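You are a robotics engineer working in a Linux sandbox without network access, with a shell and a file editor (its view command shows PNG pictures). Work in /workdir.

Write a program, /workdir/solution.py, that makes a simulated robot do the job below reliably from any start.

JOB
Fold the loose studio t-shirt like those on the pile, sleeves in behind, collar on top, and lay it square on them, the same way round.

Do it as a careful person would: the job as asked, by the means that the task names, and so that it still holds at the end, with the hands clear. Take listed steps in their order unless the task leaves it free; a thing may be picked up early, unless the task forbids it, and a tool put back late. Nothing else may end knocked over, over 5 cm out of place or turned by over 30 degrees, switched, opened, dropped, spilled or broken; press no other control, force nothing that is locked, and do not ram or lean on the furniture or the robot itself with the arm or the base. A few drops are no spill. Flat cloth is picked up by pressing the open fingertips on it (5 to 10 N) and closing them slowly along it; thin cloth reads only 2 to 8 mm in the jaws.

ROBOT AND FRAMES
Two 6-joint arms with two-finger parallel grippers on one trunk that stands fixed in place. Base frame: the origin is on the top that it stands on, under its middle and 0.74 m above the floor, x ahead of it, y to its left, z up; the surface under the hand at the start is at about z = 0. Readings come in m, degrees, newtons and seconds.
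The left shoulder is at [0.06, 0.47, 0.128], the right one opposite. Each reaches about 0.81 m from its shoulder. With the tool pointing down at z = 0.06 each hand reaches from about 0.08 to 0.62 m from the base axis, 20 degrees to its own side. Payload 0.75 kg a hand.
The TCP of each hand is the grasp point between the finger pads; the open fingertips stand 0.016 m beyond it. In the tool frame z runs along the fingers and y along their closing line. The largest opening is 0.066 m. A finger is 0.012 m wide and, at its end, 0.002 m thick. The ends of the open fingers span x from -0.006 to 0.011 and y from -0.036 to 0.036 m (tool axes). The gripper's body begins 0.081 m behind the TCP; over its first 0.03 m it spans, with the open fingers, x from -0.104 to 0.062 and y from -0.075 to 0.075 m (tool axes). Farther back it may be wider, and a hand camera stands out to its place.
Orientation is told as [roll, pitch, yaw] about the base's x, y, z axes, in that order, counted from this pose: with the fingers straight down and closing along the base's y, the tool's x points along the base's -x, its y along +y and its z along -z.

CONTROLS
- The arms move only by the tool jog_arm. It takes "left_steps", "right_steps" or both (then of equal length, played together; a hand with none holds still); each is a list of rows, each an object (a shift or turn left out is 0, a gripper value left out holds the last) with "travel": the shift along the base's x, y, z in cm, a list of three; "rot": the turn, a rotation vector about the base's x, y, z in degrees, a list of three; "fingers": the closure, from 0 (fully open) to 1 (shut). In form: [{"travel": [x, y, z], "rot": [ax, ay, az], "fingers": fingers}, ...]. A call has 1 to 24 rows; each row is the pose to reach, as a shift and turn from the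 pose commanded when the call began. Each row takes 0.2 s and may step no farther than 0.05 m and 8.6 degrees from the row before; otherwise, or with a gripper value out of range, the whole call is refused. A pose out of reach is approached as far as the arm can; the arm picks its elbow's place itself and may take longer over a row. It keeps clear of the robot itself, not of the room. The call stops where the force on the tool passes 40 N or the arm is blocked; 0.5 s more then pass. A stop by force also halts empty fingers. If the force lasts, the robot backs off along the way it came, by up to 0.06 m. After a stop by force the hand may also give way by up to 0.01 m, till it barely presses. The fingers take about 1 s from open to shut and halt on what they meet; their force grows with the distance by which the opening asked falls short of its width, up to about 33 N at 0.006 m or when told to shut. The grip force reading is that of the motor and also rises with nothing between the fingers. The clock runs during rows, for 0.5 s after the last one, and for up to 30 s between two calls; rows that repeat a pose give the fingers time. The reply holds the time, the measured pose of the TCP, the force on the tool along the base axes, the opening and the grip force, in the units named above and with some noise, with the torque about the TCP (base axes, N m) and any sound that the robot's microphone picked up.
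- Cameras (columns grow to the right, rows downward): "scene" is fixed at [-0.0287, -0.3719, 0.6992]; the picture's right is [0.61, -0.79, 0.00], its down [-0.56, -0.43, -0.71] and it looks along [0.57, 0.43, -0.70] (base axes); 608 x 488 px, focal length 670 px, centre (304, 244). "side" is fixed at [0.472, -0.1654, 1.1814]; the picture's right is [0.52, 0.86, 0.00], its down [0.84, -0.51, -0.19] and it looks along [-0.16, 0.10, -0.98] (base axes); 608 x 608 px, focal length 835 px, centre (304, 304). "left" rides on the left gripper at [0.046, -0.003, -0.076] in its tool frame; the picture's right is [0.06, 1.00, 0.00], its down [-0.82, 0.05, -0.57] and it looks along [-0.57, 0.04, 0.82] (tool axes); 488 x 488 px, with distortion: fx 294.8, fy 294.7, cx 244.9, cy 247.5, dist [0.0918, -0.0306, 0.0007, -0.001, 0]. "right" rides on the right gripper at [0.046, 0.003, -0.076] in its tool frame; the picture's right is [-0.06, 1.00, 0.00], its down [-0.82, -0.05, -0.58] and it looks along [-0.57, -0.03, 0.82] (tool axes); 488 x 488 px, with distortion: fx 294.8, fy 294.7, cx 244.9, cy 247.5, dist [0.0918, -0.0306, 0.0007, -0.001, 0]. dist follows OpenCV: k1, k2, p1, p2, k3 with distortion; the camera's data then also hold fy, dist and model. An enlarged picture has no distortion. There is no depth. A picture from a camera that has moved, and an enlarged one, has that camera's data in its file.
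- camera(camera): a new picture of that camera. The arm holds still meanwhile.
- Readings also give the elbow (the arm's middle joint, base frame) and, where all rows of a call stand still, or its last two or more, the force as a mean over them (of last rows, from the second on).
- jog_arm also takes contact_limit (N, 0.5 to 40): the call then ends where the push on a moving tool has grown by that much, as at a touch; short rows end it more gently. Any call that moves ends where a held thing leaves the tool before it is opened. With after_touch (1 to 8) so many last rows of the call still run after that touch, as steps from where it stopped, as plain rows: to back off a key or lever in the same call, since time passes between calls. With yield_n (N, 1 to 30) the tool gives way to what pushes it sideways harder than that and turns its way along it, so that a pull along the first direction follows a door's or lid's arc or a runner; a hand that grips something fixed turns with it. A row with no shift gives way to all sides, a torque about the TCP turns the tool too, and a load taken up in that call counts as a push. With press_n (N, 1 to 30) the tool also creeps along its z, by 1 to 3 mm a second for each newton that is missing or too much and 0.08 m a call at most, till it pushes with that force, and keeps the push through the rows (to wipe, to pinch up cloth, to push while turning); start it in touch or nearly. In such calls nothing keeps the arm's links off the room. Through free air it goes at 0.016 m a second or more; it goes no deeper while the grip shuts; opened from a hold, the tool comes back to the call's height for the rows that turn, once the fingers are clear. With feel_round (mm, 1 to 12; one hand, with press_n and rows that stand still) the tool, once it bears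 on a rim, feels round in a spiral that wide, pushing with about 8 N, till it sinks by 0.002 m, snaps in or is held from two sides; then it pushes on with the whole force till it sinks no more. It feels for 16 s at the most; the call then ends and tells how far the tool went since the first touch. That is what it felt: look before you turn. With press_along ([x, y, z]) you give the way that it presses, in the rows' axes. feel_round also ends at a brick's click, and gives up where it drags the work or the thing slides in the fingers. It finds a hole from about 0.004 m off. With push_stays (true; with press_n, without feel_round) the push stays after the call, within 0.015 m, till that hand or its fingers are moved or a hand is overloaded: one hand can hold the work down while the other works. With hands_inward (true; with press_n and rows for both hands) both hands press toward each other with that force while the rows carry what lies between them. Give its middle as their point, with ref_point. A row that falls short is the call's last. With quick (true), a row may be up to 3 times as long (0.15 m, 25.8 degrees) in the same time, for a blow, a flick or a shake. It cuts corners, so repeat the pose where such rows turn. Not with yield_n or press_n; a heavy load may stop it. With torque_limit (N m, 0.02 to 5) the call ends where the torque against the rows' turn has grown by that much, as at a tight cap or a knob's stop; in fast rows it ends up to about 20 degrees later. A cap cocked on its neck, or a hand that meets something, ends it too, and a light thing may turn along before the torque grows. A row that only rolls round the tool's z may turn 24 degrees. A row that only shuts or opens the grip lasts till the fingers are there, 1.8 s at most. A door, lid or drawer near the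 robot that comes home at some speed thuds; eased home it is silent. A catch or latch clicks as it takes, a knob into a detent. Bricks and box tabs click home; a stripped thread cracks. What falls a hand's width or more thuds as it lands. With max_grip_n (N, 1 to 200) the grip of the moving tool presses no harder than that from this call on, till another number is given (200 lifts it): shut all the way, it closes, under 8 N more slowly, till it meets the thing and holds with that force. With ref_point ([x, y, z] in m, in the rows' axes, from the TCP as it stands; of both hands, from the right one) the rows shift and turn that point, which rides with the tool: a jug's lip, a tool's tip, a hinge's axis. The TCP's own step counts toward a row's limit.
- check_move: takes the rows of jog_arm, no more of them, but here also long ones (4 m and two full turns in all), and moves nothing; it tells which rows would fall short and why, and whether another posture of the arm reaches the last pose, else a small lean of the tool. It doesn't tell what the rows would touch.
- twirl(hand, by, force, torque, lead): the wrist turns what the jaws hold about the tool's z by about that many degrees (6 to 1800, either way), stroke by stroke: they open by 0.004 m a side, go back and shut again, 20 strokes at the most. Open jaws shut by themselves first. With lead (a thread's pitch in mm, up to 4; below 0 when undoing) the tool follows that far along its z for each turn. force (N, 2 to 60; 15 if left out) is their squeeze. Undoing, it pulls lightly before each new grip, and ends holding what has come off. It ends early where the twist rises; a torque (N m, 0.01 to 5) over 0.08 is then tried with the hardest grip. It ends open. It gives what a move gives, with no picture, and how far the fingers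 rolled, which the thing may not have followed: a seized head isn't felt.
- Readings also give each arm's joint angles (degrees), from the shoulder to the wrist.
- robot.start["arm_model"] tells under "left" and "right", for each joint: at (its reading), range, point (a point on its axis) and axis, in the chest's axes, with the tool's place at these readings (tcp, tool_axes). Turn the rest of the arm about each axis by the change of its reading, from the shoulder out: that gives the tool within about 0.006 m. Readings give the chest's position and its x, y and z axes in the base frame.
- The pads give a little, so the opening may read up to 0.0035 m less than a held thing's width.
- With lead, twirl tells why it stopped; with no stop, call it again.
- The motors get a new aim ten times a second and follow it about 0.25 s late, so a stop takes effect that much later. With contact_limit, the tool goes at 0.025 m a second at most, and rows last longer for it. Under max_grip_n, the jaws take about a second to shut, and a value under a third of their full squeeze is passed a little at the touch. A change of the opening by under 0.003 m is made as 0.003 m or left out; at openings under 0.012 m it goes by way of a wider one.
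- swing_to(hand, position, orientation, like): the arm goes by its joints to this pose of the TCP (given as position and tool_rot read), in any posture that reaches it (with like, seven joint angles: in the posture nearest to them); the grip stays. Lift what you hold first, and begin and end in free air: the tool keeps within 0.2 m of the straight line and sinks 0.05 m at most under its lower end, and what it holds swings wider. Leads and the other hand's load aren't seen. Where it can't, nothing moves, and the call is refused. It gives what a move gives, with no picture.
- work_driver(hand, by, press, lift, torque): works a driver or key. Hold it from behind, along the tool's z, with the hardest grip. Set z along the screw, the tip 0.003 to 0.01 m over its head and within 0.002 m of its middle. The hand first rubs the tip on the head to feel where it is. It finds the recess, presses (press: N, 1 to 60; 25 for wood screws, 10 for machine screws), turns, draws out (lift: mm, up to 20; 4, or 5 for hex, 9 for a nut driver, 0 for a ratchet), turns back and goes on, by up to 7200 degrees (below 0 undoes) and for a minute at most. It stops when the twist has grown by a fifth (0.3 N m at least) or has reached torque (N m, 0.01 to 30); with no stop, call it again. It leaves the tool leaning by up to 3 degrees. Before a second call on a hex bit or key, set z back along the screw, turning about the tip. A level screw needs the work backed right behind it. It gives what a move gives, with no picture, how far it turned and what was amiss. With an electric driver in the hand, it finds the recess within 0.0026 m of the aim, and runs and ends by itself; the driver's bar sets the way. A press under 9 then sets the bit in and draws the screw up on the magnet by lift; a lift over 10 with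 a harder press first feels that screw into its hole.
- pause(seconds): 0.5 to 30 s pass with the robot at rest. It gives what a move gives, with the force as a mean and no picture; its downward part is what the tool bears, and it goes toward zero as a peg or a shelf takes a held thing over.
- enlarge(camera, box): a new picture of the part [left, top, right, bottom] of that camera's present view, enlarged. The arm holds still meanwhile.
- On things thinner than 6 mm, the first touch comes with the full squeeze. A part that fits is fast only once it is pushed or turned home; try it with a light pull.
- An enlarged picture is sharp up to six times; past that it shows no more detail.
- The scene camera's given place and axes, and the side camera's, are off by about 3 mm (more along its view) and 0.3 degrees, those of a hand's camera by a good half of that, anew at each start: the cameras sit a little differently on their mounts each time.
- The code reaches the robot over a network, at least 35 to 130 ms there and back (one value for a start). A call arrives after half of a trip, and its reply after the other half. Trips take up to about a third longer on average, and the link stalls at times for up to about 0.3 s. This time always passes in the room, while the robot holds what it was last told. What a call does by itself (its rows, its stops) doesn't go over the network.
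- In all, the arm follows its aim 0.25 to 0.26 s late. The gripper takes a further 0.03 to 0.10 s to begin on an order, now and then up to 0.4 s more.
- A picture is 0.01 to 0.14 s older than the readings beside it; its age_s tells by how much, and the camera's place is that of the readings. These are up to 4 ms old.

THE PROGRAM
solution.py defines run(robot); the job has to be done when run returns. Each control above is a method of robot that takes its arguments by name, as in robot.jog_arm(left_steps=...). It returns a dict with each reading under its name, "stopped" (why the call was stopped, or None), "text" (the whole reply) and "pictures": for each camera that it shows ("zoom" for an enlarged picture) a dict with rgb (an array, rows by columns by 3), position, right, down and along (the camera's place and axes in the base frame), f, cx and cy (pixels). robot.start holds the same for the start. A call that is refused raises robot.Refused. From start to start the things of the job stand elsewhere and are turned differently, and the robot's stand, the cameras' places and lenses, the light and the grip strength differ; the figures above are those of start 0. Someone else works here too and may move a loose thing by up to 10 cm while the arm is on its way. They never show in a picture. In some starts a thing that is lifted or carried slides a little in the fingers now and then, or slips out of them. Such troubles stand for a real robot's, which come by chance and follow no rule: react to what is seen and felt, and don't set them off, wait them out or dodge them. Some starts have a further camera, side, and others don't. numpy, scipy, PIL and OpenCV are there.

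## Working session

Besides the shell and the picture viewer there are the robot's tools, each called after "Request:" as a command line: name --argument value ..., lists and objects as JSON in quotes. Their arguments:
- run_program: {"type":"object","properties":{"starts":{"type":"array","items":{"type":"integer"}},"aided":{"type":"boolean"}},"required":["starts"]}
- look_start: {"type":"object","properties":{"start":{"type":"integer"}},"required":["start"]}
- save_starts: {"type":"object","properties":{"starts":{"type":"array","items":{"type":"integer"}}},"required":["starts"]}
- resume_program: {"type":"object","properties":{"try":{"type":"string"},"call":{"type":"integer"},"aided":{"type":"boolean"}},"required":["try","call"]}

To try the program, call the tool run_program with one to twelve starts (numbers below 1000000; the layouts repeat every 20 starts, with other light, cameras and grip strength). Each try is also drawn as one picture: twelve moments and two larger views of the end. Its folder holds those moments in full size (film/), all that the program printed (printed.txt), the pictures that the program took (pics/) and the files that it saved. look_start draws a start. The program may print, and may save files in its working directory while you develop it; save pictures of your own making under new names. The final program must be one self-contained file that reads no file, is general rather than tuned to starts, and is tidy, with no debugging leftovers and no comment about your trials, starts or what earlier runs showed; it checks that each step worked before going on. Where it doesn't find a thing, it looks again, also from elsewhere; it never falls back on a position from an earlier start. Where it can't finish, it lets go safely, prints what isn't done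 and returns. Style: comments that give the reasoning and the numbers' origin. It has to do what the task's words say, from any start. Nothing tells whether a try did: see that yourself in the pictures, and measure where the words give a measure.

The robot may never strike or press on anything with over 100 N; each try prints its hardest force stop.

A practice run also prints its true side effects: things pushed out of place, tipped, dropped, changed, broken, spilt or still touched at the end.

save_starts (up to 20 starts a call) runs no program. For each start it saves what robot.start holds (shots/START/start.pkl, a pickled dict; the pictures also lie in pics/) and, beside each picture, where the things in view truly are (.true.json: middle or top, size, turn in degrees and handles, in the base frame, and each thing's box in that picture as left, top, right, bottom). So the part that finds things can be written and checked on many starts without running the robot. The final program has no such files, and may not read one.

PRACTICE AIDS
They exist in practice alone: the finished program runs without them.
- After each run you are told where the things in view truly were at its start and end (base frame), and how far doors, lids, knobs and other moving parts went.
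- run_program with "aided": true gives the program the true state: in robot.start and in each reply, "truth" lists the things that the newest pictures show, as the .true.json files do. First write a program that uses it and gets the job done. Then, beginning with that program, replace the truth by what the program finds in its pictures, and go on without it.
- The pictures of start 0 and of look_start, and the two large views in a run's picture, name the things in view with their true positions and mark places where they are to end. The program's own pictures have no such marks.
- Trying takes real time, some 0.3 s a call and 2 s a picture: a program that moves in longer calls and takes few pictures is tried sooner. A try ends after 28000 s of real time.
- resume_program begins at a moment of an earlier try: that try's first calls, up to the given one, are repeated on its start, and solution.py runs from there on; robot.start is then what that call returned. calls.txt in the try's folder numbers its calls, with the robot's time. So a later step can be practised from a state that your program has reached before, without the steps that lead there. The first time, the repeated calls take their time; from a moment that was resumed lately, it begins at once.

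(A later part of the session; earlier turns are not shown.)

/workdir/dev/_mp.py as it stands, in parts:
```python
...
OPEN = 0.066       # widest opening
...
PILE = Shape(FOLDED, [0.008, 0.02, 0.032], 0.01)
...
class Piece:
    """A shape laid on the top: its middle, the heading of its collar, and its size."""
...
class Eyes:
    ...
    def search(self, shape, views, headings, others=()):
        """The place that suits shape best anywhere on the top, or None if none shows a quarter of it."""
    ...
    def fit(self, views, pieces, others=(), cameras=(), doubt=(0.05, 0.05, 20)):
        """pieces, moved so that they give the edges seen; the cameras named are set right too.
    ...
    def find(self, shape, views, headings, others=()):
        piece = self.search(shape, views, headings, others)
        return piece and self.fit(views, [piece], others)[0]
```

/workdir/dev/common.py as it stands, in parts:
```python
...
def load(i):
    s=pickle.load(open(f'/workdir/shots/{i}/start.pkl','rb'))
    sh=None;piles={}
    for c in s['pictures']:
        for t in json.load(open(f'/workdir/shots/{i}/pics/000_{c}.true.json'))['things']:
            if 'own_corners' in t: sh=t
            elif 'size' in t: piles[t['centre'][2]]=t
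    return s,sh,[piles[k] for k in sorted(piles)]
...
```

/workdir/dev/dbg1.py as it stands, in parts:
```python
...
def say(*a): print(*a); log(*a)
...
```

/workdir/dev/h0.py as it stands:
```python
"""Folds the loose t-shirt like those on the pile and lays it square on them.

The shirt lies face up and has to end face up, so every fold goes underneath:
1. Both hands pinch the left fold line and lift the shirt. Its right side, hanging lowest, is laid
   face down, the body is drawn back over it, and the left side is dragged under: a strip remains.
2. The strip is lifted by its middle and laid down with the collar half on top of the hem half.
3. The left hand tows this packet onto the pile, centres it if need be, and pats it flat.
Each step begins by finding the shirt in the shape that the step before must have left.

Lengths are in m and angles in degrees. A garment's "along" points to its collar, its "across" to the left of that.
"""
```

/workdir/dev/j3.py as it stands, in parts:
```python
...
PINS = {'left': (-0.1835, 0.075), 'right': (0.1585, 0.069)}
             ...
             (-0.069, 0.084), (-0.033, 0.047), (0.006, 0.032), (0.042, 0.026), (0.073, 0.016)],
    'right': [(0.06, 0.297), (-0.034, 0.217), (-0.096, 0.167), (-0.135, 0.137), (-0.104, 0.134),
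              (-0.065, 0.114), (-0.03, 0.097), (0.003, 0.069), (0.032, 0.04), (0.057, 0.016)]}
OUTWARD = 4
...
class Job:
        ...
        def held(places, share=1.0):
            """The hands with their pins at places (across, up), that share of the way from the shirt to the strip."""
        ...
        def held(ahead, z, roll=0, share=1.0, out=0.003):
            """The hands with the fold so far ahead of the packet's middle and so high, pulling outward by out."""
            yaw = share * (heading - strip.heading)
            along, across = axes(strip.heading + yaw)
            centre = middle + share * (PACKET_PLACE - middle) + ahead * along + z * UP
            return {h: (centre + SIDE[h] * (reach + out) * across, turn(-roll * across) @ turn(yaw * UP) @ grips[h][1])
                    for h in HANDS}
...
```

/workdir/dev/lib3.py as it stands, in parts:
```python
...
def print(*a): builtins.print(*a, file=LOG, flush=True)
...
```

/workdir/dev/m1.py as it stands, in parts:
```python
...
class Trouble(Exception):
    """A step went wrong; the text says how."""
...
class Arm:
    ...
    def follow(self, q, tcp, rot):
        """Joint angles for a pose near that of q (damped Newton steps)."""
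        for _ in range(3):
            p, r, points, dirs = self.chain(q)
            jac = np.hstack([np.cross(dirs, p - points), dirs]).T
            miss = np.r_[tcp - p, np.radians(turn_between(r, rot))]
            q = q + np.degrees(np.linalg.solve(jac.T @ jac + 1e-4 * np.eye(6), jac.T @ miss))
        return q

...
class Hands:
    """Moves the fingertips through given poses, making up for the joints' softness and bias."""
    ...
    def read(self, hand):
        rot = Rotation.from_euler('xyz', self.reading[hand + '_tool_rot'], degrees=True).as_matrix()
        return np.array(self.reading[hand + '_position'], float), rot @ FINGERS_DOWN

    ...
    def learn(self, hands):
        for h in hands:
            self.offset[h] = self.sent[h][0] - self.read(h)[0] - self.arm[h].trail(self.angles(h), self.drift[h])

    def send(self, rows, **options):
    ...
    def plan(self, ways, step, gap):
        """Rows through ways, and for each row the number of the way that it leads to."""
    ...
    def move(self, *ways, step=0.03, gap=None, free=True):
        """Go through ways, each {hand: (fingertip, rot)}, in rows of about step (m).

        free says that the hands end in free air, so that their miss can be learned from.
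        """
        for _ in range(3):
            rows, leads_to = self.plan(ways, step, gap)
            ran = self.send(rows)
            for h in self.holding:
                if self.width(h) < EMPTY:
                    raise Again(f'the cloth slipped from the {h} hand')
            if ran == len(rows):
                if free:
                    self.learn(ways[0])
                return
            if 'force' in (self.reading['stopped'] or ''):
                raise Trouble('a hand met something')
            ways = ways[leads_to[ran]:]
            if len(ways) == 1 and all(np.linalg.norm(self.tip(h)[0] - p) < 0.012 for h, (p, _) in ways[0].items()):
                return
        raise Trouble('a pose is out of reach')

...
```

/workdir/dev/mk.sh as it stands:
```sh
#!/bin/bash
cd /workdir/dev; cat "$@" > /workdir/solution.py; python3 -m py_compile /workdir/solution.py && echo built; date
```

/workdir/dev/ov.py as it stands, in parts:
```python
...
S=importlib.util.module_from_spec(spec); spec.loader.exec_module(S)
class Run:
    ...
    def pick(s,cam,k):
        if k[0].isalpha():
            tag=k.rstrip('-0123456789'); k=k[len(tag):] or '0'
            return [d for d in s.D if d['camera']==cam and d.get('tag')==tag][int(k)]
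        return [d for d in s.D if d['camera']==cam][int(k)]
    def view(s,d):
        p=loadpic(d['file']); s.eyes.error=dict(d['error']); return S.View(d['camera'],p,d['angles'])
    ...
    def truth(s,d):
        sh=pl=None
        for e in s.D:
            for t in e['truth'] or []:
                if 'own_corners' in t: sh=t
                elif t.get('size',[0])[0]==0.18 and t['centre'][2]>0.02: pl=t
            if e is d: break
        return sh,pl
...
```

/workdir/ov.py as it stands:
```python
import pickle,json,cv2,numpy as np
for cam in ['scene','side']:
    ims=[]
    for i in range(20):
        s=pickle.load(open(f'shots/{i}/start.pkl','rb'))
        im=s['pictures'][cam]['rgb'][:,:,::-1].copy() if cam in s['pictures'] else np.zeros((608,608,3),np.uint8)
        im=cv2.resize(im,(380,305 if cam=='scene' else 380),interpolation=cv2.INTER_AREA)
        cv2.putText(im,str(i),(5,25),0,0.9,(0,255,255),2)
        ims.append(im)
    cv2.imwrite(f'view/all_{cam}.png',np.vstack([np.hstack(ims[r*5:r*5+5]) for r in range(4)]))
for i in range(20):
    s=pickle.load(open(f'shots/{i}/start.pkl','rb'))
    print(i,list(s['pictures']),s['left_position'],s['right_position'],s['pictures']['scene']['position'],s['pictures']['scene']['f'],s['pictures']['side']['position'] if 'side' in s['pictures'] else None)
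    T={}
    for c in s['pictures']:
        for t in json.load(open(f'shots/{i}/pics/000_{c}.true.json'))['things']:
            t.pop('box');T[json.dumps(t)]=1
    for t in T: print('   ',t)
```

```bash
cd /workdir/dev; cp m1.py m2.py; python3 - <<'EOF'
def edit(f,*pairs):
    s=open(f).read()
    for a,b in pairs:
        assert s.count(a)==1,(a,s.count(a)); s=s.replace(a,b)
    open(f,'w').write(s)
edit('j3.py',("""(-0.096, 0.167), (-0.135, 0.137), (-0.104, 0.134),
              (-0.065, 0.114), (-0.03, 0.097), (0.003, 0.069), (0.032, 0.04), (0.057, 0.016)]}""",
"""(-0.095, 0.168), (-0.133, 0.139), (-0.102, 0.136),
              (-0.063, 0.115), (-0.028, 0.098), (0.006, 0.07), (0.035, 0.041), (0.06, 0.016)]}"""))
edit('m2.py',("""                for h in hands:
                    self.sent[h], self.offset[h] = self.read(h), np.zeros(3)
""","""                self.sent.update({h: self.read(h) for h in hands})
                self.learn(hands)
"""),
("""        for _ in range(3):
            rows, leads_to = self.plan(ways, step, gap)
            ran = self.send(rows)
""","""        gently = {}
        for _ in range(3):
            rows, leads_to = self.plan(ways, step, gap)
            ran = self.send(rows, **gently)
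"""),
("""            if 'force' in (self.reading['stopped'] or ''):
                raise Trouble('a hand met something')
""","""            if self.reading['stopped'] and 'left the tool' not in self.reading['stopped']:
                if gently:
                    raise Trouble('a hand met something')
                # The force is reckoned from the motors and may leap in free air, so feel the way on once, slowly.
                gently = dict(contact_limit=30)
"""))
EOF
cat > x2.py <<'EOF'

# practice only: one real mid-air stop in a chosen move, set off by a tiny contact_limit
def vary(k):
    import sys
    which = [('fold_sides', 'OUTWARD:'), ('fold_in_half', '0.175'), ('lay_on_pile', '0.075'), ('fold_sides', 'for share'), ('watch', ''), None][k % 6]
    say('V', which)
    if not which: return
    import linecache
    f0 = Hands.send; state = dict(done=False)
    def send(self, rows, **o):
        f = sys._getframe(); hit = False
        while f:
            if f.f_code.co_name == which[0] and 'hands.move' in linecache.getline(__file__, f.f_lineno) and which[1] in linecache.getline(__file__, f.f_lineno) + linecache.getline(__file__, f.f_lineno + 1) * (which[1] == 'for share'): hit = True
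            f = f.f_back
        if hit and not state['done'] and len(rows) > 3:
            state['done'] = True; n = len(rows) // 3
            f0(self, rows[:n])
            ran = n + f0(self, rows[n:], contact_limit=0.5)
            say('INJECTED', ran, 'of', len(rows), str(self.reading['stopped'])[:120])
            return ran
        return f0(self, rows, **o)
    Hands.send = send
EOF
./mk.sh h0.py m2.py p1.py j3.py dbg1.py x2.py; grep -n "hands.move" j3.py | cut -c1-130; OMP_NUM_THREADS=1 python3 fake2.py 0 2 6 2>&1 | tail -12
```

```text
built
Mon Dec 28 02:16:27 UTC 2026
60:        self.hands.move(way, step=0.045, gap=OPEN)
139:        hands.move(shifted(grips, 0.075 * UP), step=0.04, gap=gap)
144:                hands.move(shifted(grips, 0.16 * UP))
152:        hands.move(shifted(self.taken, 0.04 * UP))
163:            self.hands.move(way, step=0.04, free=way is ways[-1])
171:                hands.move(shifted(taken, 0.04 * UP), shifted(taken, 0.008 * UP), free=False)
196:        hands.move(shifted(grips, 0.18 * UP), step=0.045)
199:        hands.move(shifted(end, 0.04 * UP), shifted(end, 0.006 * UP), free=False)
201:        hands.move({'right': PARK['right']}, step=0.045)
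216:        hands.move({h: (p + 0.18 * UP - 0.04 * (h == 'right') * shirt.across, r) for h, (p, r) in grips.items()},
238:        hands.move(*[held([(PINS[h][1] + share * (0.095 - PINS[h][1]), z) for h in HANDS], share)
242:        hands.move(*swing[:OUTWARD])
243:        hands.move(*swing[OUTWARD:-1])
244:        hands.move(swing[-1], free=False)
261:        hands.move({h: (strip.at(ahead, SIDE[h] * 0.19, 0.16), grips[h][1]) for h in HANDS}, step=0.045)
276:        hands.move(held(0.07, 0.14, share=0.5), held(0.2, 0.215))
277:        hands.move(held(0.175, 0.185), held(0.1, 0.155, 4), held(0.02, 0.11, 9), held(-0.06, 0.042, 12),
296:        hands.move({'left': (tip + 0.18 * UP, rot)}, step=0.045)
306:            hands.move(held(0.2, 0.075), held(0.13, 0.098), held(0.07, 0.11), held(0.03, 0.11), held(0.005, 0.085),
328:        hands.move(shifted(grip, 0.14 * UP), step=0.045)
331:        hands.move(shifted(end, (0.03 + 0.4 * shift) * UP), shifted(end, 0.013 * UP), free=False)
341:        self.hands.move(shifted(ways[0], 0.04 * UP), step=0.045, gap=0.05)
342:        self.hands.move(*ways, step=0.025)
   drawn [-0.019  0.067] 17
   0 close 20 0.053 [ 0.239 -0.011  0.202] [ 0.489 -0.071  0.245]
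0 118
2 104
   6 trunk left 0 [0.06  0.148 0.271]
6 105
```

```bash
cd /workdir/dev; cat h0.py m2.py p1.py j3.py > /tmp/base.py; python3 - <<'EOF'
L=open('/tmp/base.py').read().split('\n')
ln=lambda t:[i+1 for i,l in enumerate(L) if t in l and 'hands.move' in l][0]
lines=[ln('OUTWARD:-1'),ln('held(0.175'),ln('held(0.2, 0.075)'),ln('0.095 - PINS'),ln('way, step=0.045, gap=OPEN'),0]
open('x2.py','w').write(f'''

# practice only: one real mid-air stop in a chosen move, set off by a tiny contact_limit
def vary(k):
    import sys
    line = {lines}[k % 6]
    say('V%d' % (k % 6))
    f0 = Hands.send; state = dict(done=False)
    def send(self, rows, **o):
        f = sys._getframe(); hit = False
        while f:
            hit |= f.f_code.co_filename == send.__code__.co_filename and f.f_lineno == line
            f = f.f_back
        if hit and not state['done'] and len(rows) > 3:
            state['done'] = True; n = len(rows) // 3
            f0(self, rows[:n])
            ran = n + f0(self, rows[n:], contact_limit=0.5)
            say('INJECTED', ran, 'of', len(rows))
            return ran
        return f0(self, rows, **o)
    Hands.send = send
''')
print(lines)
EOF
./mk.sh h0.py m2.py p1.py j3.py dbg1.py x2.py
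```

```text
[798, 832, 861, 793, 615, 0]
built
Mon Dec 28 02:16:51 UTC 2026
```

Request:
run_program --starts '[1404,1405,1406,1407,1408,1409,1410,1411,1412,1422,1415,1421]' --aided true

```text
start 1404: the program ran to its end; ended at 131 s after 74 calls; force stops 0; side effects: none; picture: runs/036_start1404/film.png
truly, at the start (base frame, m): blue studio t-shirt middle [0.379, -0.144, 0.002], its own corners (two of the hem, then the upper outer ends) [[0.163, -0.008, 0.002], [0.185, -0.309, 0.002], [0.496, -0.366, 0.003], [0.463, 0.093, 0.003]], the middle of its top edge [0.558, -0.13, 0.002], 100% lying open; folded blue t-shirt middle [0.168, 0.162, 0.03], turned -70.0 degrees; folded blue t-shirt middle [0.175, 0.161, 0.01], turned -73.0 degrees
truly, at the end (base frame, m): blue studio t-shirt middle [0.161, 0.168, 0.053], its own corners (two of the hem, then the upper outer ends) [[0.223, 0.246, 0.044], [0.263, 0.172, 0.047], [0.166, 0.217, 0.06], [0.211, 0.117, 0.057]], the middle of its top edge [0.256, 0.2, 0.044], 27% lying open; folded blue t-shirt middle [0.168, 0.162, 0.03], turned -70.0 degrees; folded blue t-shirt middle [0.175, 0.161, 0.01], turned -73.0 degrees
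V0
pinch 0.0043 0.0048
NOTE 47.6 stopped in row 1 (left hand): the force on the tool changed by as much as was as []
INJECTED 3 of 10
S 384 148
pinch 0.0082 0.0066
P 192 165
pinch 0.0109
seen [-87 102 106 -71]
seen [-88  99 108 -73]

start 1405: the program ran to its end; ended at 125 s after 74 calls; force stops 0; side effects: none; picture: runs/036_start1405/film.png
truly, at the start (base frame, m): blue studio t-shirt middle [0.42, -0.084, 0.002], its own corners (two of the hem, then the upper outer ends) [[0.2, 0.045, 0.002], [0.232, -0.255, 0.002], [0.544, -0.302, 0.003], [0.496, 0.156, 0.003]], the middle of its top edge [0.599, -0.065, 0.002], 100% lying open; folded blue t-shirt middle [0.248, 0.261, 0.03], turned -86.0 degrees; folded blue t-shirt middle [0.255, 0.255, 0.01], turned -89.0 degrees
truly, at the end (base frame, m): blue studio t-shirt middle [0.236, 0.263, 0.053], its own corners (two of the hem, then the upper outer ends) [[0.322, 0.304, 0.043], [0.333, 0.233, 0.046], [0.266, 0.311, 0.062], [0.275, 0.207, 0.059]], the middle of its top edge [0.332, 0.26, 0.044], 25% lying open; folded blue t-shirt middle [0.248, 0.261, 0.03], turned -86.0 degrees; folded blue t-shirt middle [0.255, 0.255, 0.01], turned -89.0 degrees
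V1
pinch 0.0041 0.0038
S 386 155
pinch 0.0075 0.007
NOTE 67.7 stopped in row 1 (right hand): the force on the tool changed by as much as was a []
INJECTED 3 of 9
P 197 161
NOTE 98.9 stopped in row 7 (left hand): the held thing left the tool; the commanded pose i []
pinch 0.0101
seen [-89  77  86 -79]
seen [-90  79  88 -79]

start 1406: the program ran to its end; ended at 138 s after 74 calls; force stops 0; side effects: none; picture: runs/036_start1406/film.png
truly, at the start (base frame, m): blue studio t-shirt middle [0.32, -0.099, 0.002], its own corners (two of the hem, then the upper outer ends) [[0.107, 0.04, 0.002], [0.124, -0.261, 0.003], [0.434, -0.323, 0.003], [0.407, 0.137, 0.003]], the middle of its top edge [0.5, -0.088, 0.002], 100% lying open; folded blue t-shirt middle [0.148, 0.265, 0.03], turned -81.0 degrees; folded blue t-shirt middle [0.155, 0.263, 0.01], turned -84.0 degrees
truly, at the end (base frame, m): blue studio t-shirt middle [0.151, 0.27, 0.053], its own corners (two of the hem, then the upper outer ends) [[0.211, 0.302, 0.055], [0.231, 0.247, 0.049], [0.18, 0.309, 0.054], [0.219, 0.244, 0.055]], the middle of its top edge [0.256, 0.278, 0.037], 28% lying open; folded blue t-shirt middle [0.148, 0.265, 0.03], turned -81.0 degrees; folded blue t-shirt middle [0.155, 0.263, 0.01], turned -84.0 degrees
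V2
pinch 0.0043 0.0043
S 383 151
pinch 0.0068 0.0065
P 194 171
NOTE 91.1 stopped in row 6 (left hand): the held thing left the tool; the commanded pose i []
pinch 0.009
NOTE 100.5 stopped in row 4 (left hand): the force on the tool changed by as much as was as []
INJECTED 6 of 13
seen [-88  82  84 -86]
seen [-87  83  81 -85]

start 1407: the program ran to its end; ended at 150 s after 95 calls; force stops 0; side effects: none; picture: runs/036_start1407/film.png
truly, at the start (base frame, m): blue studio t-shirt middle [0.412, -0.194, 0.002], its own corners (two of the hem, then the upper outer ends) [[0.19, -0.07, 0.002], [0.227, -0.369, 0.002], [0.54, -0.41, 0.003], [0.483, 0.046, 0.003]], the middle of its top edge [0.591, -0.172, 0.002], 100% lying open; folded blue t-shirt middle [0.419, 0.239, 0.03], turned -92.0 degrees; folded blue t-shirt middle [0.425, 0.232, 0.01], turned -95.0 degrees
truly, at the end (base frame, m): blue studio t-shirt middle [0.415, 0.245, 0.053], its own corners (two of the hem, then the upper outer ends) [[0.49, 0.28, 0.051], [0.489, 0.212, 0.046], [0.463, 0.275, 0.059], [0.489, 0.21, 0.055]], the middle of its top edge [0.519, 0.223, 0.041], 28% lying open; folded blue t-shirt middle [0.419, 0.239, 0.03], turned -92.0 degrees; folded blue t-shirt middle [0.425, 0.232, 0.01], turned -95.0 degrees
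V3
pinch 0.0023 0.0064
pinch 0.0037 0.0036
NOTE 56.3 stopped in row 1 (left hand): the force on the tool changed by as much as was as []
INJECTED 3 of 11
S 384 148
pinch 0.0074 0.0072
P 197 167
NOTE 124.8 stopped in row 8 (left hand): the held thing left the tool; the commanded pose i []
pinch 0.0107
seen [-99  94  88 -86]
seen [-100   98   88  -86]

start 1408: the program ran to its end; ended at 131 s after 74 calls; force stops 0; side effects: none; picture: runs/036_start1408/film.png
truly, at the start (base frame, m): blue studio t-shirt middle [0.369, -0.095, 0.002], its own corners (two of the hem, then the upper outer ends) [[0.148, 0.03, 0.002], [0.183, -0.269, 0.002], [0.496, -0.312, 0.003], [0.442, 0.145, 0.003]], the middle of its top edge [0.548, -0.074, 0.002], 100% lying open; folded blue t-shirt middle [0.274, 0.321, 0.03], turned -95.0 degrees; folded blue t-shirt middle [0.279, 0.314, 0.01], turned -97.0 degrees
truly, at the end (base frame, m): blue studio t-shirt middle [0.265, 0.323, 0.052], its own corners (two of the hem, then the upper outer ends) [[0.361, 0.358, 0.043], [0.337, 0.251, 0.051], [0.308, 0.314, 0.046], [0.333, 0.306, 0.047]], the middle of its top edge [0.367, 0.314, 0.042], 30% lying open; folded blue t-shirt middle [0.274, 0.321, 0.03], turned -95.0 degrees; folded blue t-shirt middle [0.279, 0.314, 0.01], turned -97.0 degrees
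V4
NOTE 2.0 stopped in row 1 (left hand): the force on the tool changed by as much as was as []
INJECTED 2 of 8
pinch 0.0041 0.0034
S 383 160
pinch 0.0072 0.0055
P 191 187
NOTE 98.5 stopped in row 8 (left hand): the held thing left the tool; the commanded pose i []
pinch 0.0084
seen [-91  86  91 -98]
seen [-92  85  88 -98]

start 1409: the program ran to its end; ended at 146 s after 93 calls; force stops 0; side effects: none; picture: runs/036_start1409/film.png
truly, at the start (base frame, m): blue studio t-shirt middle [0.426, -0.149, 0.002], its own corners (two of the hem, then the upper outer ends) [[0.196, -0.039, 0.002], [0.252, -0.335, 0.002], [0.568, -0.357, 0.003], [0.482, 0.096, 0.003]], the middle of its top edge [0.603, -0.116, 0.002], 100% lying open; folded blue t-shirt middle [0.37, 0.262, 0.03], turned -85.0 degrees; folded blue t-shirt middle [0.377, 0.257, 0.01], turned -87.0 degrees
truly, at the end (base frame, m): blue studio t-shirt middle [0.36, 0.257, 0.054], its own corners (two of the hem, then the upper outer ends) [[0.45, 0.303, 0.042], [0.467, 0.206, 0.05], [0.385, 0.309, 0.055], [0.372, 0.21, 0.053]], the middle of its top edge [0.447, 0.276, 0.061], 26% lying open; folded blue t-shirt middle [0.37, 0.262, 0.03], turned -85.0 degrees; folded blue t-shirt middle [0.377, 0.257, 0.01], turned -87.0 degrees
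V5
pinch 0.0027 0.006
pinch 0.004 0.0043
S 388 154
pinch 0.0075 0.007
P 191 160
pinch 0.0083
seen [-95  96  74 -92]
seen [-96  95  75 -93]

start 1410: the program ran to its end; ended at 154 s after 95 calls; force stops 0; side effects: none; picture: runs/036_start1410/film.png
truly, at the start (base frame, m): blue studio t-shirt middle [0.42, -0.146, 0.002], its own corners (two of the hem, then the upper outer ends) [[0.193, -0.032, 0.002], [0.242, -0.328, 0.002], [0.557, -0.357, 0.003], [0.481, 0.097, 0.003]], the middle of its top edge [0.597, -0.116, 0.002], 100% lying open; folded blue t-shirt middle [0.24, 0.257, 0.03], turned -55.0 degrees; folded blue t-shirt middle [0.247, 0.251, 0.01], turned -58.0 degrees
truly, at the end (base frame, m): blue studio t-shirt middle [0.227, 0.257, 0.053], its own corners (two of the hem, then the upper outer ends) [[0.28, 0.333, 0.043], [0.321, 0.285, 0.045], [0.218, 0.32, 0.06], [0.284, 0.225, 0.058]], the middle of its top edge [0.307, 0.314, 0.042], 26% lying open; folded blue t-shirt middle [0.24, 0.257, 0.03], turned -55.0 degrees; folded blue t-shirt middle [0.247, 0.251, 0.01], turned -58.0 degrees
V0
pinch 0.002 0.0062
pinch 0.0043 0.0039
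NOTE 68.2 stopped in row 1 (left hand): the force on the tool changed by as much as was as []
INJECTED 3 of 10
S 385 149
pinch 0.0064 0.008
P 194 155
pinch 0.0105
seen [-96  83  82 -81]
seen [-96  82  82 -86]

start 1411: the program ran to its end; ended at 149 s after 95 calls; force stops 0; side effects: none; picture: runs/036_start1411/film.png
truly, at the start (base frame, m): blue studio t-shirt middle [0.427, -0.15, 0.002], its own corners (two of the hem, then the upper outer ends) [[0.212, -0.014, 0.002], [0.233, -0.314, 0.003], [0.544, -0.372, 0.003], [0.512, 0.087, 0.003]], the middle of its top edge [0.607, -0.137, 0.002], 100% lying open; folded blue t-shirt middle [0.325, 0.23, 0.03], turned -65.0 degrees; folded blue t-shirt middle [0.332, 0.229, 0.01], turned -67.0 degrees
truly, at the end (base frame, m): blue studio t-shirt middle [0.319, 0.234, 0.052], its own corners (two of the hem, then the upper outer ends) [[0.374, 0.308, 0.052], [0.414, 0.244, 0.045], [0.358, 0.282, 0.054], [0.381, 0.229, 0.055]], the middle of its top edge [0.401, 0.282, 0.042], 29% lying open; folded blue t-shirt middle [0.325, 0.23, 0.03], turned -65.0 degrees; folded blue t-shirt middle [0.332, 0.229, 0.01], turned -67.0 degrees
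V1
pinch 0.003 0.006
pinch 0.0034 0.0037
S 383 150
pinch 0.007 0.0085
NOTE 92.8 stopped in row 1 (right hand): the force on the tool changed by as much as was a []
INJECTED 3 of 10
P 188 173
pinch 0.0107
seen [-84 106  95 -85]
seen [-87 100 102 -84]

start 1412: the program ran to its end; ended at 148 s after 93 calls; force stops 0; side effects: none; picture: runs/036_start1412/film.png
truly, at the start (base frame, m): blue studio t-shirt middle [0.37, -0.194, 0.002], its own corners (two of the hem, then the upper outer ends) [[0.149, -0.068, 0.002], [0.183, -0.368, 0.002], [0.496, -0.411, 0.003], [0.444, 0.046, 0.003]], the middle of its top edge [0.549, -0.174, 0.002], 100% lying open; folded blue t-shirt middle [0.264, 0.213, 0.03], turned -59.0 degrees; folded blue t-shirt middle [0.271, 0.21, 0.01], turned -62.0 degrees
truly, at the end (base frame, m): blue studio t-shirt middle [0.253, 0.214, 0.053], its own corners (two of the hem, then the upper outer ends) [[0.303, 0.303, 0.049], [0.345, 0.231, 0.045], [0.31, 0.249, 0.047], [0.303, 0.198, 0.054]], the middle of its top edge [0.33, 0.275, 0.042], 27% lying open; folded blue t-shirt middle [0.264, 0.213, 0.03], turned -59.0 degrees; folded blue t-shirt middle [0.271, 0.21, 0.01], turned -62.0 degrees
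V2
pinch 0.003 0.0065
pinch 0.0035 0.0041
S 385 152
pinch 0.007 0.0086
P 205 167
pinch 0.0097
NOTE 126.6 stopped in row 7 (left hand): the force on the tool changed by as much as was as []
INJECTED 9 of 10
seen [-86  96  83 -85]
seen [-85  93  94 -81]

start 1422: the program ran to its end; ended at 129 s after 74 calls; force stops 0; side effects: none; picture: runs/036_start1422/film.png
truly, at the start (base frame, m): blue studio t-shirt middle [0.302, -0.11, 0.002], its own corners (two of the hem, then the upper outer ends) [[0.106, 0.053, 0.002], [0.088, -0.248, 0.002], [0.388, -0.346, 0.003], [0.417, 0.113, 0.003]], the middle of its top edge [0.482, -0.121, 0.002], 100% lying open; folded blue t-shirt middle [0.308, 0.332, 0.03], turned -111.0 degrees; folded blue t-shirt middle [0.307, 0.323, 0.01], turned -113.0 degrees
truly, at the end (base frame, m): blue studio t-shirt middle [0.297, 0.336, 0.054], its own corners (two of the hem, then the upper outer ends) [[0.38, 0.364, 0.042], [0.345, 0.272, 0.049], [0.346, 0.329, 0.046], [0.347, 0.294, 0.049]], the middle of its top edge [0.396, 0.296, 0.045], 29% lying open; folded blue t-shirt middle [0.308, 0.332, 0.03], turned -111.0 degrees; folded blue t-shirt middle [0.307, 0.323, 0.01], turned -113.0 degrees
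V0
pinch 0.0033 0.0033
NOTE 35.2 stopped in row 1 (left hand): the force on the tool changed by as much as was as []
INJECTED 3 of 10
S 379 152
pinch 0.0078 0.007
P 198 175
pinch 0.0089
seen [-92 102 104 -90]
seen [-95  99 100 -90]

start 1415: the program ran to its end; ended at 122 s after 72 calls; force stops 0; side effects: none; picture: runs/036_start1415/film.png
truly, at the start (base frame, m): blue studio t-shirt middle [0.349, -0.095, 0.002], its own corners (two of the hem, then the upper outer ends) [[0.143, 0.054, 0.002], [0.145, -0.247, 0.002], [0.452, -0.324, 0.003], [0.448, 0.136, 0.003]], the middle of its top edge [0.529, -0.093, 0.002], 100% lying open; folded blue t-shirt middle [0.355, 0.353, 0.03], turned -117.0 degrees; folded blue t-shirt middle [0.352, 0.344, 0.01], turned -119.0 degrees
truly, at the end (base frame, m): blue studio t-shirt middle [0.343, 0.356, 0.054], its own corners (two of the hem, then the upper outer ends) [[0.438, 0.364, 0.055], [0.405, 0.27, 0.05], [0.388, 0.345, 0.047], [0.358, 0.297, 0.055]], the middle of its top edge [0.434, 0.319, 0.042], 26% lying open; folded blue t-shirt middle [0.355, 0.353, 0.03], turned -117.0 degrees; folded blue t-shirt middle [0.352, 0.344, 0.01], turned -119.0 degrees
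V5
pinch 0.0046 0.0046
S 385 150
pinch 0.0065 0.0079
P 198 168
pinch 0.0088
seen [-101   94   82  -93]
seen [-103   92   79  -92]

start 1421: the program ran to its end; ended at 108 s after 72 calls; force stops 0; side effects: none; picture: runs/036_start1421/film.png
truly, at the start (base frame, m): blue studio t-shirt middle [0.427, -0.1, 0.002], its own corners (two of the hem, then the upper outer ends) [[0.212, 0.036, 0.002], [0.233, -0.264, 0.003], [0.544, -0.322, 0.003], [0.512, 0.137, 0.003]], the middle of its top edge [0.607, -0.087, 0.002], 100% lying open; folded blue t-shirt middle [0.249, 0.219, 0.03], turned -107.0 degrees; folded blue t-shirt middle [0.249, 0.21, 0.01], turned -110.0 degrees
truly, at the end (base frame, m): blue studio t-shirt middle [0.24, 0.221, 0.053], its own corners (two of the hem, then the upper outer ends) [[0.329, 0.23, 0.048], [0.307, 0.161, 0.05], [0.302, 0.219, 0.049], [0.282, 0.178, 0.054]], the middle of its top edge [0.338, 0.216, 0.044], 28% lying open; folded blue t-shirt middle [0.249, 0.219, 0.03], turned -107.0 degrees; folded blue t-shirt middle [0.249, 0.21, 0.01], turned -110.0 degrees
V5
pinch 0.0034 0.0038
S 381 152
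pinch 0.0072 0.0072
P 198 178
pinch 0.0082
seen [-86 103  93 -90]
seen [-87 100  89 -90]
```

```bash
cd /workdir/dev; python3 hm.py 036 | grep -v '<- mean'; OMP_NUM_THREADS=1 python3 ov.py 036 1404,1405,1406,1407,1408,1409,1410,1411,1412,1422,1415,1421 0.15 right:packet0:0.34,-0.05,0.02 left:-1:P; grep -h -A1 '^INJECTED' ../runs/036_start*/log.txt | grep '^t=' | sed -E 's/ w=[0-9.]+ q=\[[^]]*\]//g'
```

```text
          L   W  hemL hemR | strip Rtip  Ltip | packet Rtip  Ltip | top final
1404    192  165   12   10   86   60   81  -72   78   53   77  -66   35   77
1410    194  155   10    9   97   64   79  -63   72   63   77  -61   37   75
1422    198  175   29   43  107   65   68  -58   65   18   46  -20   39   73
1405    197  161    7    3   89   68   72  -58   63   52   58  -55   34   76
1411    188  173   10    4   84   63   65  -63   38   24   38  -36   34   72
1406    194  171   44   31   94   56   69  -69   69   32   38  -33   34   80
1412    205  167    9   14   98   67   77  -60   35   -8   67  -52   42   72
1407    197  167   33   27   85   68   71  -65   58   48   27  -18   37   76
1408    191  187   12   24   94   54   79  -58   64   -8   33  -16   49   74
1409    191  160  -25  -18   85   58   81  -56   61   33   79  -73   34   83
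1415    198  168   14   11  102   68   76  -66   57   12   62  -51   36   81
1421    198  178   15   26   82   57   78  -62   45   -5   49  -53   46   75
t=54.8 left [149 -33  27] err=[ -2   1 -12] right [499 -40  39] err=[-1 -3  3]
t=78.6 left [272   2  42] err=[1 0 5] right [ 278 -108   42] err=[ 3  1 -9]
t=108.8 left [141 304  60] err=[ 1 -3  0]
t=67.0 left [148  20 353] err=[  1   2 -21] right [500  20 350] err=[  1   1 -20]
t=7.7 left [254  85 334] err=[  3   1 -14] right [ 300 -330  220] err=[ 1  5 -7]
t=75.6 left [151 -33  22] err=[ -2  -1 -14] right [497 -40  40] err=[-1 -4  4]
t=103.8 left [260 -20  42] err=[ 1  0 10] right [ 297 -121   42] err=[  3  -1 -17]
t=128.2 left [248 251  60] err=[ 1 -1  6]
t=42.7 left [148 -33  27] err=[  0  -1 -15] right [498 -40  39] err=[ 0  0 10]
```

View /workdir/view/m.png

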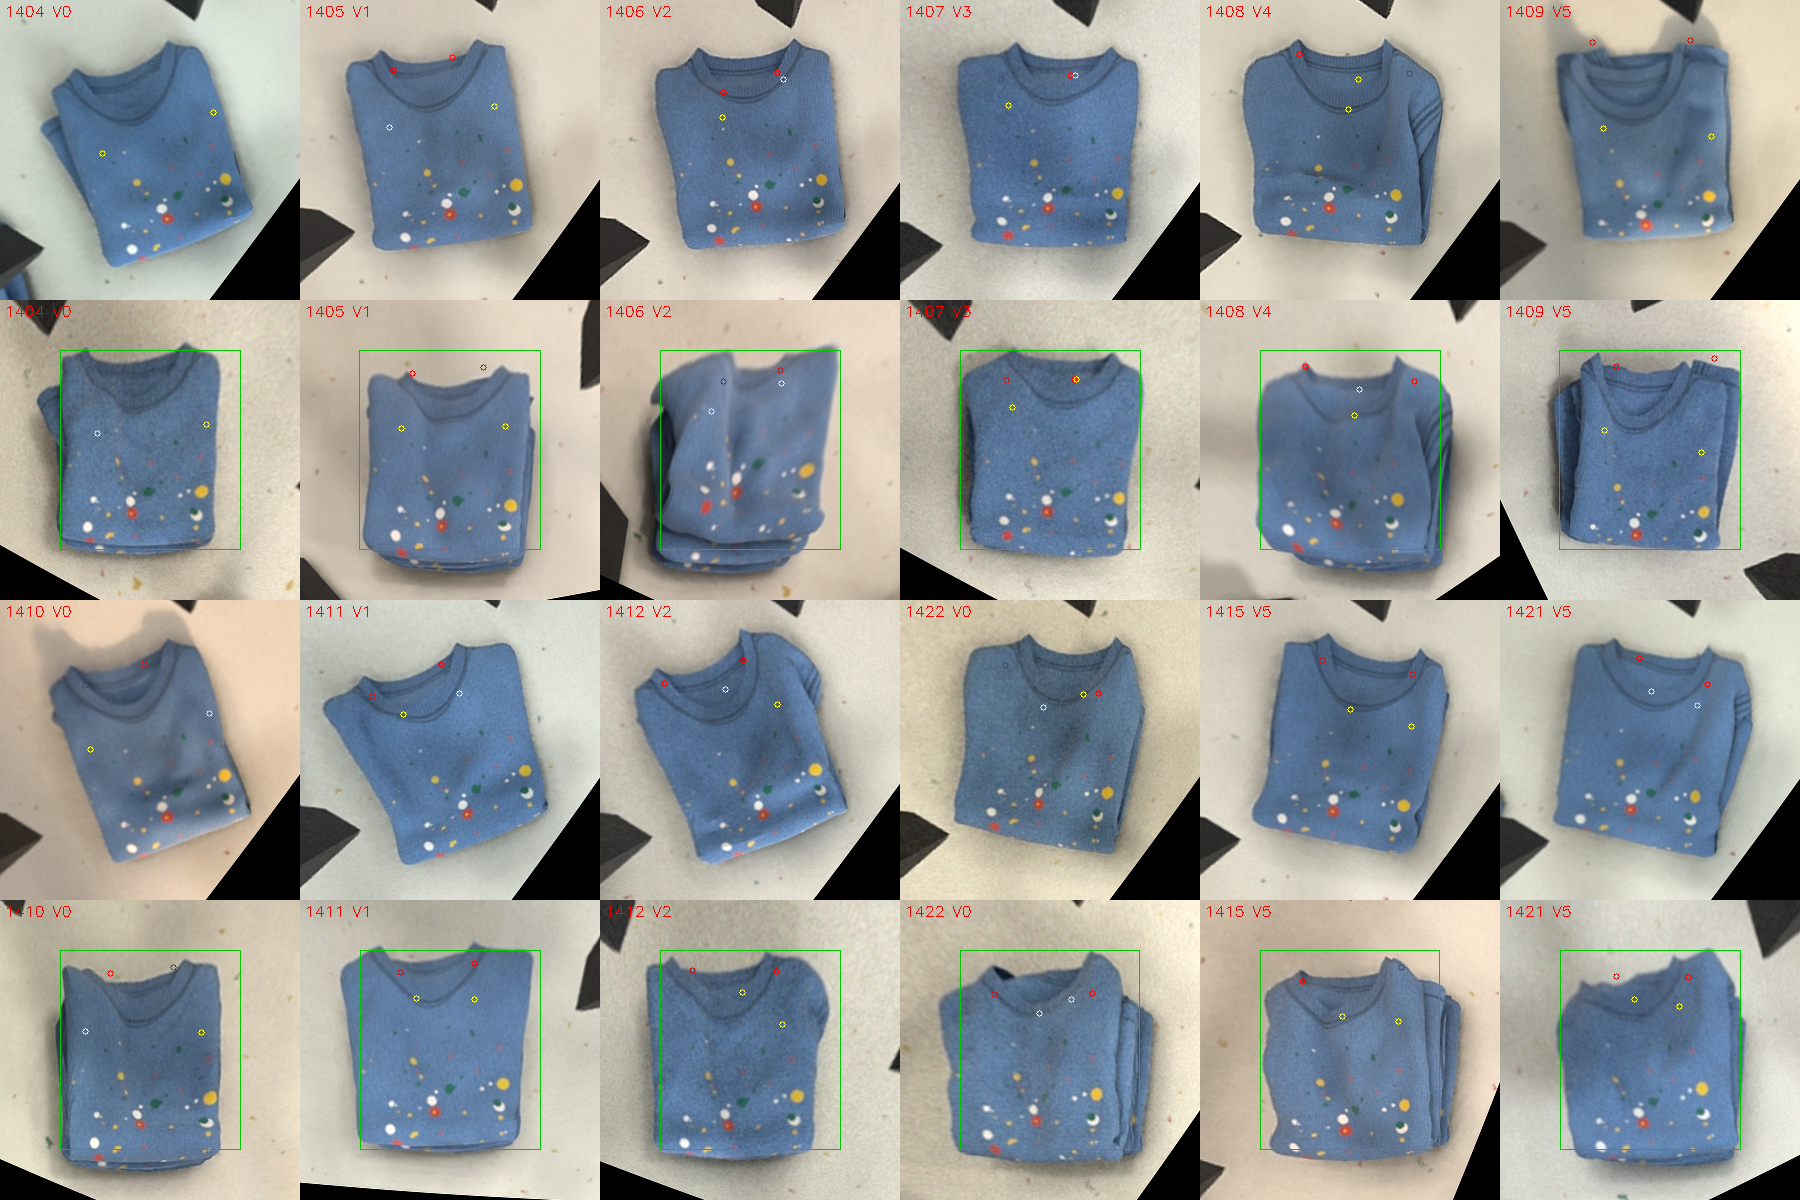

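```bash
cd /workdir/dev; grep -A14 '^S ' ../runs/036_start1409/log.txt | sed -E 's/ q=\[[^]]*\]//g' | cut -c1-200; cat > hr.py <<'EOF'
# half fold: what predicts the hem's slack
import re,sys,glob,numpy as np
ints=lambda s:np.array(re.findall(r'-?\d+',s),int)
print('run  start | pinch to neck L R | to hem L R | w L R | top err zL zR | slack L R | Lpk top Rtip')
for run in sys.argv[1:]:
  for f in sorted(glob.glob(f'/workdir/runs/{run}_start*/log.txt')):
    L=open(f).read().split('\n'); st=f.split('start')[1].split('/')[0]
    try: iS=[i for i,l in enumerate(L) if l.startswith('S ')][0]; iP=[i for i,l in enumerate(L) if l.startswith('P ')][0]
    except IndexError: continue
    m=re.match(r'\s+\((-?\d+) (-?\d+)\) (-?[\d.]+)',L[iS+1]); c=np.array([float(m[1]),float(m[2])]); hd=np.radians(float(m[3])); u=np.array([np.cos(hd),np.sin(hd)])
    s=ints(L[iS+1].split('own')[1]); p=ints(L[iP+1].split('own')[1]); top=int(re.search(r'top (\d+)',L[iP+1])[1])
    ip=[i for i in range(iS,iP) if L[i].startswith('pinch')][-1]; w=[float(a)*1000 for a in L[ip].split()[1:]]
    T=[l for l in L[ip:iP] if l.startswith('t=')]
    g=[ints(T[0].split(h)[1].split('err')[0]) for h in('left','right')]; a=[(x[:2]-c)@u for x in g]
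    e=[ints(T[1].split(h)[1].split('err=')[1].split(']')[0]) for h in('left','right')]
    print(run,st,L[0][:2],'| %4d %4d | %4d %4d | %4.1f %4.1f | %4d %4d | %4d %4d | %4s %3d %4d | yaw %3d'%(s[8]-a[0],s[8]-a[1],a[0]-s[0],a[1]-s[2],*w,e[0][2],e[1][2],p[8]-p[0],p[8]-p[2],L[iP].split()[1],top,p[5]-p[9],float(re.match(r'\s+\(.*?\) (-?[\d.]+)',L[iP+1])[1])))
EOF
python3 hr.py 028 032 033 036
```

```text
S 388 154
    (336 -70) -0.7 L 388 W 154 top 24 box [194  50][-198   66][-199  -90][179 -72] own [-195   19][-198  -33][93 58][ 97 -56] neck [178   4]
t=77.5 left [339 120 160] err=[-2  1  0] w=0.0658 right [ 334 -260  160] err=[ 1  1 -1] w=0.066
t=79.1 left [337 -23  81] err=[ 2  1 -1] w=0.0597 right [ 336 -129   81] err=[-1  0  1] w=0.06
agree 0.90 [('scene', 0.73), ('side', 0.99)]
t=80.3 left [337 -23  46] err=[3 0 3] w=0.0597 right [ 336 -129   46] err=[1 4 2] w=0.06
t=81.3 left [337 -23  18] err=[-1 -2 -2] w=0.0597 right [ 336 -129   18] err=[ 1 -2 -2] w=0.06
pinch 0.0075 0.007
   tips [-1 -5  6] [ 4 -1  0]
t=94.4 left [337 -29  46] err=[-2  4 -7] w=0.0073 right [ 339 -130   46] err=[ 1 -1 -5] w=0.007
t=97.3 left [529  21 215] err=[ 1 -3  6] w=0.007 right [539 -86 215] err=[-7  1  0] w=0.0067
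t=100.0 left [270  -2  42] err=[ 2  1 -1] w=0.007 right [ 280 -109   42] err=[ 7 -1  3] w=0.0067
t=102.2 left [221  -6  47] err=[ 4 -1 -3] w=0.03 right [ 230 -113   47] err=[ 6 -4  3] w=0.0297
t=103.2 left [219   8  87] err=[ 1  0 -4] w=0.03 right [ 232 -127   87] err=[ 3 -3  3] w=0.0297
t=104.3 left [212  90 152] err=[ 2  1 -3] w=0.03 right [ 239 -210  152] err=[ 5 -2  1] w=0.0297
run  start | pinch to neck L R | to hem L R | w L R | top err zL zR | slack L R | Lpk top Rtip
028 422 pa |  193  193 |  183  181 |  6.8  5.8 |    0    3 |   23   36 |  190  46   11 | yaw -13
028 425 pa |  177  177 |  197  198 |  8.1  6.6 |    4    1 |   24   18 |  188  41   43 | yaw   2
028 429 pa |  176  177 |  200  197 |  8.4  8.8 |    4    1 |   12    6 |  183  39   68 | yaw   3
028 430 pa |  186  186 |  189  184 |  5.9  5.6 |    4    0 |    2   23 |  184  43   34 | yaw  21
028 431 pa |  182  179 |  195  197 |  7.9  6.7 |    2    4 |   14   25 |  194  42    5 | yaw  15
028 433 pa |  184  186 |  191  192 |  6.1  6.5 |    1   -1 |   10   26 |  183  45   30 | yaw -13
028 438 pa |  174  173 |  191  191 |  6.8  6.4 |    2    1 |   -2   20 |  185  45   15 | yaw  -9
028 439 pa |  190  191 |  187  176 |  6.5  7.6 |    2    2 |   28   44 |  196  42    9 | yaw   3
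028 445 pa |  178  179 |  196  192 |  7.0  6.4 |    3   -1 |   20   20 |  189  44   23 | yaw   1
028 446 pa |  188  189 |  182  188 |  6.8  6.5 |    0    3 |   24   32 |  185  43   50 | yaw   5
028 449 pa |  194  195 |  187  175 |  7.4  7.0 |    3    1 |   46   63 |  181  47    1 | yaw   0
028 453 pa |  184  182 |  196  188 |  7.4  6.7 |    2    2 |    2   21 |  192  50  -19 | yaw -11
032 1200 G |  188  189 |  185  185 |  7.1  6.8 |   -3    0 |   18    7 |  191  45  101 | yaw -11
032 1202 G |  183  183 |  193  187 |  6.6  5.9 |    1    2 |   15   21 |  193  37   -5 | yaw  -9
032 1206 G |  192  191 |  186  187 |  7.0  6.5 |    2    2 |   23   30 |  194  41   27 | yaw   6
032 1212 G |  195  198 |  180  177 |  6.2  6.2 |    1    0 |   33   23 |  195  35   53 | yaw  16
032 1213 G |  184  184 |  196  189 |  6.6  6.3 |    1    0 |    4   22 |  194  36   19 | yaw -10
032 1214 G |  187  186 |  186  191 |  7.0  7.3 |    0    2 |   36   19 |  198  35   34 | yaw   1
032 1220 R |  189  189 |  182  187 |  8.6  6.6 |    1    2 |   41   37 |  197  39   38 | yaw -14
032 1222 R |  194  195 |  182  177 |  7.5  6.3 |    0    2 |   21   41 |  196  44  -18 | yaw -12
032 1226 R |  190  192 |  188  177 |  8.4  5.8 |    3    1 |   23   37 |  198  39  -20 | yaw   6
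032 1232 R |  190  193 |  187  176 |  6.4  6.0 |    2    1 |   18   22 |  195  34   15 | yaw  20
032 1233 R |  187  186 |  191  187 |  8.1  6.8 |    3    0 |    7   23 |  193  39   -3 | yaw -15
032 1234 R |  179  178 |  198  194 |  6.5  8.4 |    0    3 |   13    6 |  198  41   36 | yaw   2
033 1300 t= |  184  184 |  192  185 |  8.6  5.9 |    0   -1 |   21   25 |  198  39   10 | yaw  -7
033 1302 t= |  187  189 |  189  187 |  6.7  7.0 |    0    5 |    8   18 |  190  37   29 | yaw -11
033 1305 t= |  186  188 |  189  187 |  7.0  6.4 |    3    2 |   10   11 |  195  38   45 | yaw   3
033 1306 t= |  184  188 |  189  184 |  6.8  7.9 |    2    2 |   24   30 |  198  39   37 | yaw  11
033 1309 t= |  184  185 |  189  193 |  6.9  6.2 |    3    1 |   11    7 |  200  35   57 | yaw   5
033 1313 t= |  190  191 |  189  182 |  5.9  5.1 |    2    1 |   22   29 |  201  41   26 | yaw -11
033 1318 t= |  183  184 |  189  193 |  7.6  7.9 |    3    1 |   24   28 |  195  39   42 | yaw  -2
033 1319 t= |  185  182 |  188  191 |  6.2  5.3 |    2    0 |   16   11 |  194  37   42 | yaw   2
033 1320 t= |  183  186 |  191  191 |  6.7  7.0 |    0    3 |   17   16 |  195  37   31 | yaw -10
033 1322 t= |  194  194 |  182  177 |  6.9  5.9 |    2    1 |   17   40 |  197  40   -7 | yaw -14
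033 1326 t= |  186  184 |  190  192 |  7.2  6.1 |    1    2 |   15   24 |  203  44   34 | yaw  10
036 1404 V0 |  185  185 |  194  190 |  8.2  6.6 |    2    1 |   12   10 |  192  35   53 | yaw  19
036 1405 V1 |  180  180 |  196  195 |  7.5  7.0 |    3    2 |    7    3 |  197  34   52 | yaw   9
036 1406 V2 |  193  194 |  182  182 |  6.8  6.5 |    4    4 |   44   31 |  194  34   32 | yaw   7
036 1407 V3 |  192  193 |  182  184 |  7.4  7.2 |    6    1 |   33   27 |  197  37   48 | yaw  -1
036 1408 V4 |  189  188 |  187  187 |  7.2  5.5 |    1    2 |   12   24 |  191  49   -8 | yaw  -3
036 1409 V5 |  177  174 |  195  201 |  7.5  7.0 |    6    0 |  -25  -18 |  191  34   33 | yaw   5
036 1410 V0 |  186  186 |  190  192 |  6.4  8.0 |    4    2 |   10    9 |  194  37   63 | yaw  19
036 1411 V1 |  185  185 |  187  190 |  7.0  8.5 |    2    0 |   10    4 |  188  34   24 | yaw  20
036 1412 V2 |  193  194 |  184  184 |  7.0  8.6 |   -1    2 |    9   14 |  205  42   -8 | yaw  20
036 1415 V5 |  187  187 |  189  190 |  6.5  7.9 |    1    2 |   14   11 |  198  36   12 | yaw -10
036 1421 V5 |  187  190 |  191  182 |  7.2  7.2 |    2    4 |   15   26 |  198  46   -5 | yaw -12
036 1422 V0 |  190  189 |  184  191 |  7.8  7.0 |    1    1 |   29   43 |  198  39   18 | yaw  -8
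```

```bash
cd /workdir/dev; cat > sf.py <<'EOF'
# strip fit error along its length, from different sets of views
import sys,glob,re
sys.argv=sys.argv[:1]+sys.argv[1:]
from ov import *
from multiprocessing import Pool
def one(d):
    pre,st=re.match(r'.*/(\d+)_start(\d+)',d).groups()
    try:
        R=Run(pre,st); dr=R.pick('right','strip0'); i=[k for k,e in enumerate(R.D) if e is dr][0]
        fx=[e for e in R.D[i+1:i+3]]; assert [e['camera'] for e in fx]==['scene','side']
    except (IndexError,AssertionError): return None
    sh,pl=R.truth(dr); pl=pl or load(int(st)%20)[2][-1]
    pile=S.Piece(S.PILE,[*pl['centre'][:2],(pl['yaw']+180)%180-90,*S.PILE.size])
    hem=np.mean(sh['own_corners'][:2],0); neck=np.array(sh['neck']); true=(hem[0]+neck[0])/2+0.007
    V=[R.view(e) for e in [dr]+fx]; E=R.eyes
    p0=E.find(S.STRIP,V[:1],np.arange(-40,41,10),[pile]); out=[true-0.335,p0.centre[0]-true]
    for vs in (V,V[1:],V[1:2],V[:2]):
        p=E.fit(vs,[p0],[pile])[0]; out.append(p.centre[0]-true)
    out.append(p0.length-0.385)
    return [int(st)]+list(np.round(1000*np.array(out)))
ds=[d for r in sys.argv[1:] for d in sorted(glob.glob(f'/workdir/runs/{r}_start*'))]
with Pool(4) as P: rows=np.array([r for r in P.map(one,ds) if r])
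print('start true-laid | right, all, fixed, scene, right+scene | L'); 
for r in rows:
    if abs(r[2]-rows[:,2].mean())>5: print(r.astype(int))
print(len(rows),'mean',rows[:,1:].mean(0).round(1),'sd',rows[:,1:].std(0).round(1))
np.save('/tmp/sf.npy',rows)
EOF
OMP_NUM_THREADS=1 python3 sf.py 027 028 031 032 033 036
```

```text
start true-laid | right, all, fixed, scene, right+scene | L
[405  -2   0  -1   2   5  -1  -1]
[410  19 -15 -13 -13 -17 -14   0]
[414   3   0  -3  -3   1  -5   1]
[425  -6  -1   1   1   1   2   3]
[429  -1  -1  -1   0   0   0   2]
[438  -6   2   0   0   1   0  -3]
[439   3 -13  -6  -6  -5  -5  -5]
[445  -5   0  -2  -2  -8  -4  -2]
[449   8 -12  -9  -7  -6 -12  -5]
[1102   13  -12   -7   -7  -10   -9   -6]
[1126    1  -13   -5   -5   17   -7   -6]
[1134   -1   -1   -2   -2   -1   -4    0]
[1212    3  -14   -6   -6   -4   -4   -1]
[1213   -2   -1    0    0   -4   -2   -1]
[1234   -3    1   -1    0    1    0    2]
[1322    3  -12   -7   -7   -7   -7   -7]
[1405   -3   -1   -3   -2   -2   -3    1]
[1406    1  -12   -7   -8   -8   -7   -2]
[1409   -2    2   -1   -1    8    2    3]
71 mean [ 1.8 -6.  -3.8 -2.9 -2.1 -4.4 -1.6] sd [4.3 4.  2.8 4.5 6.8 3.4 2.6]
```

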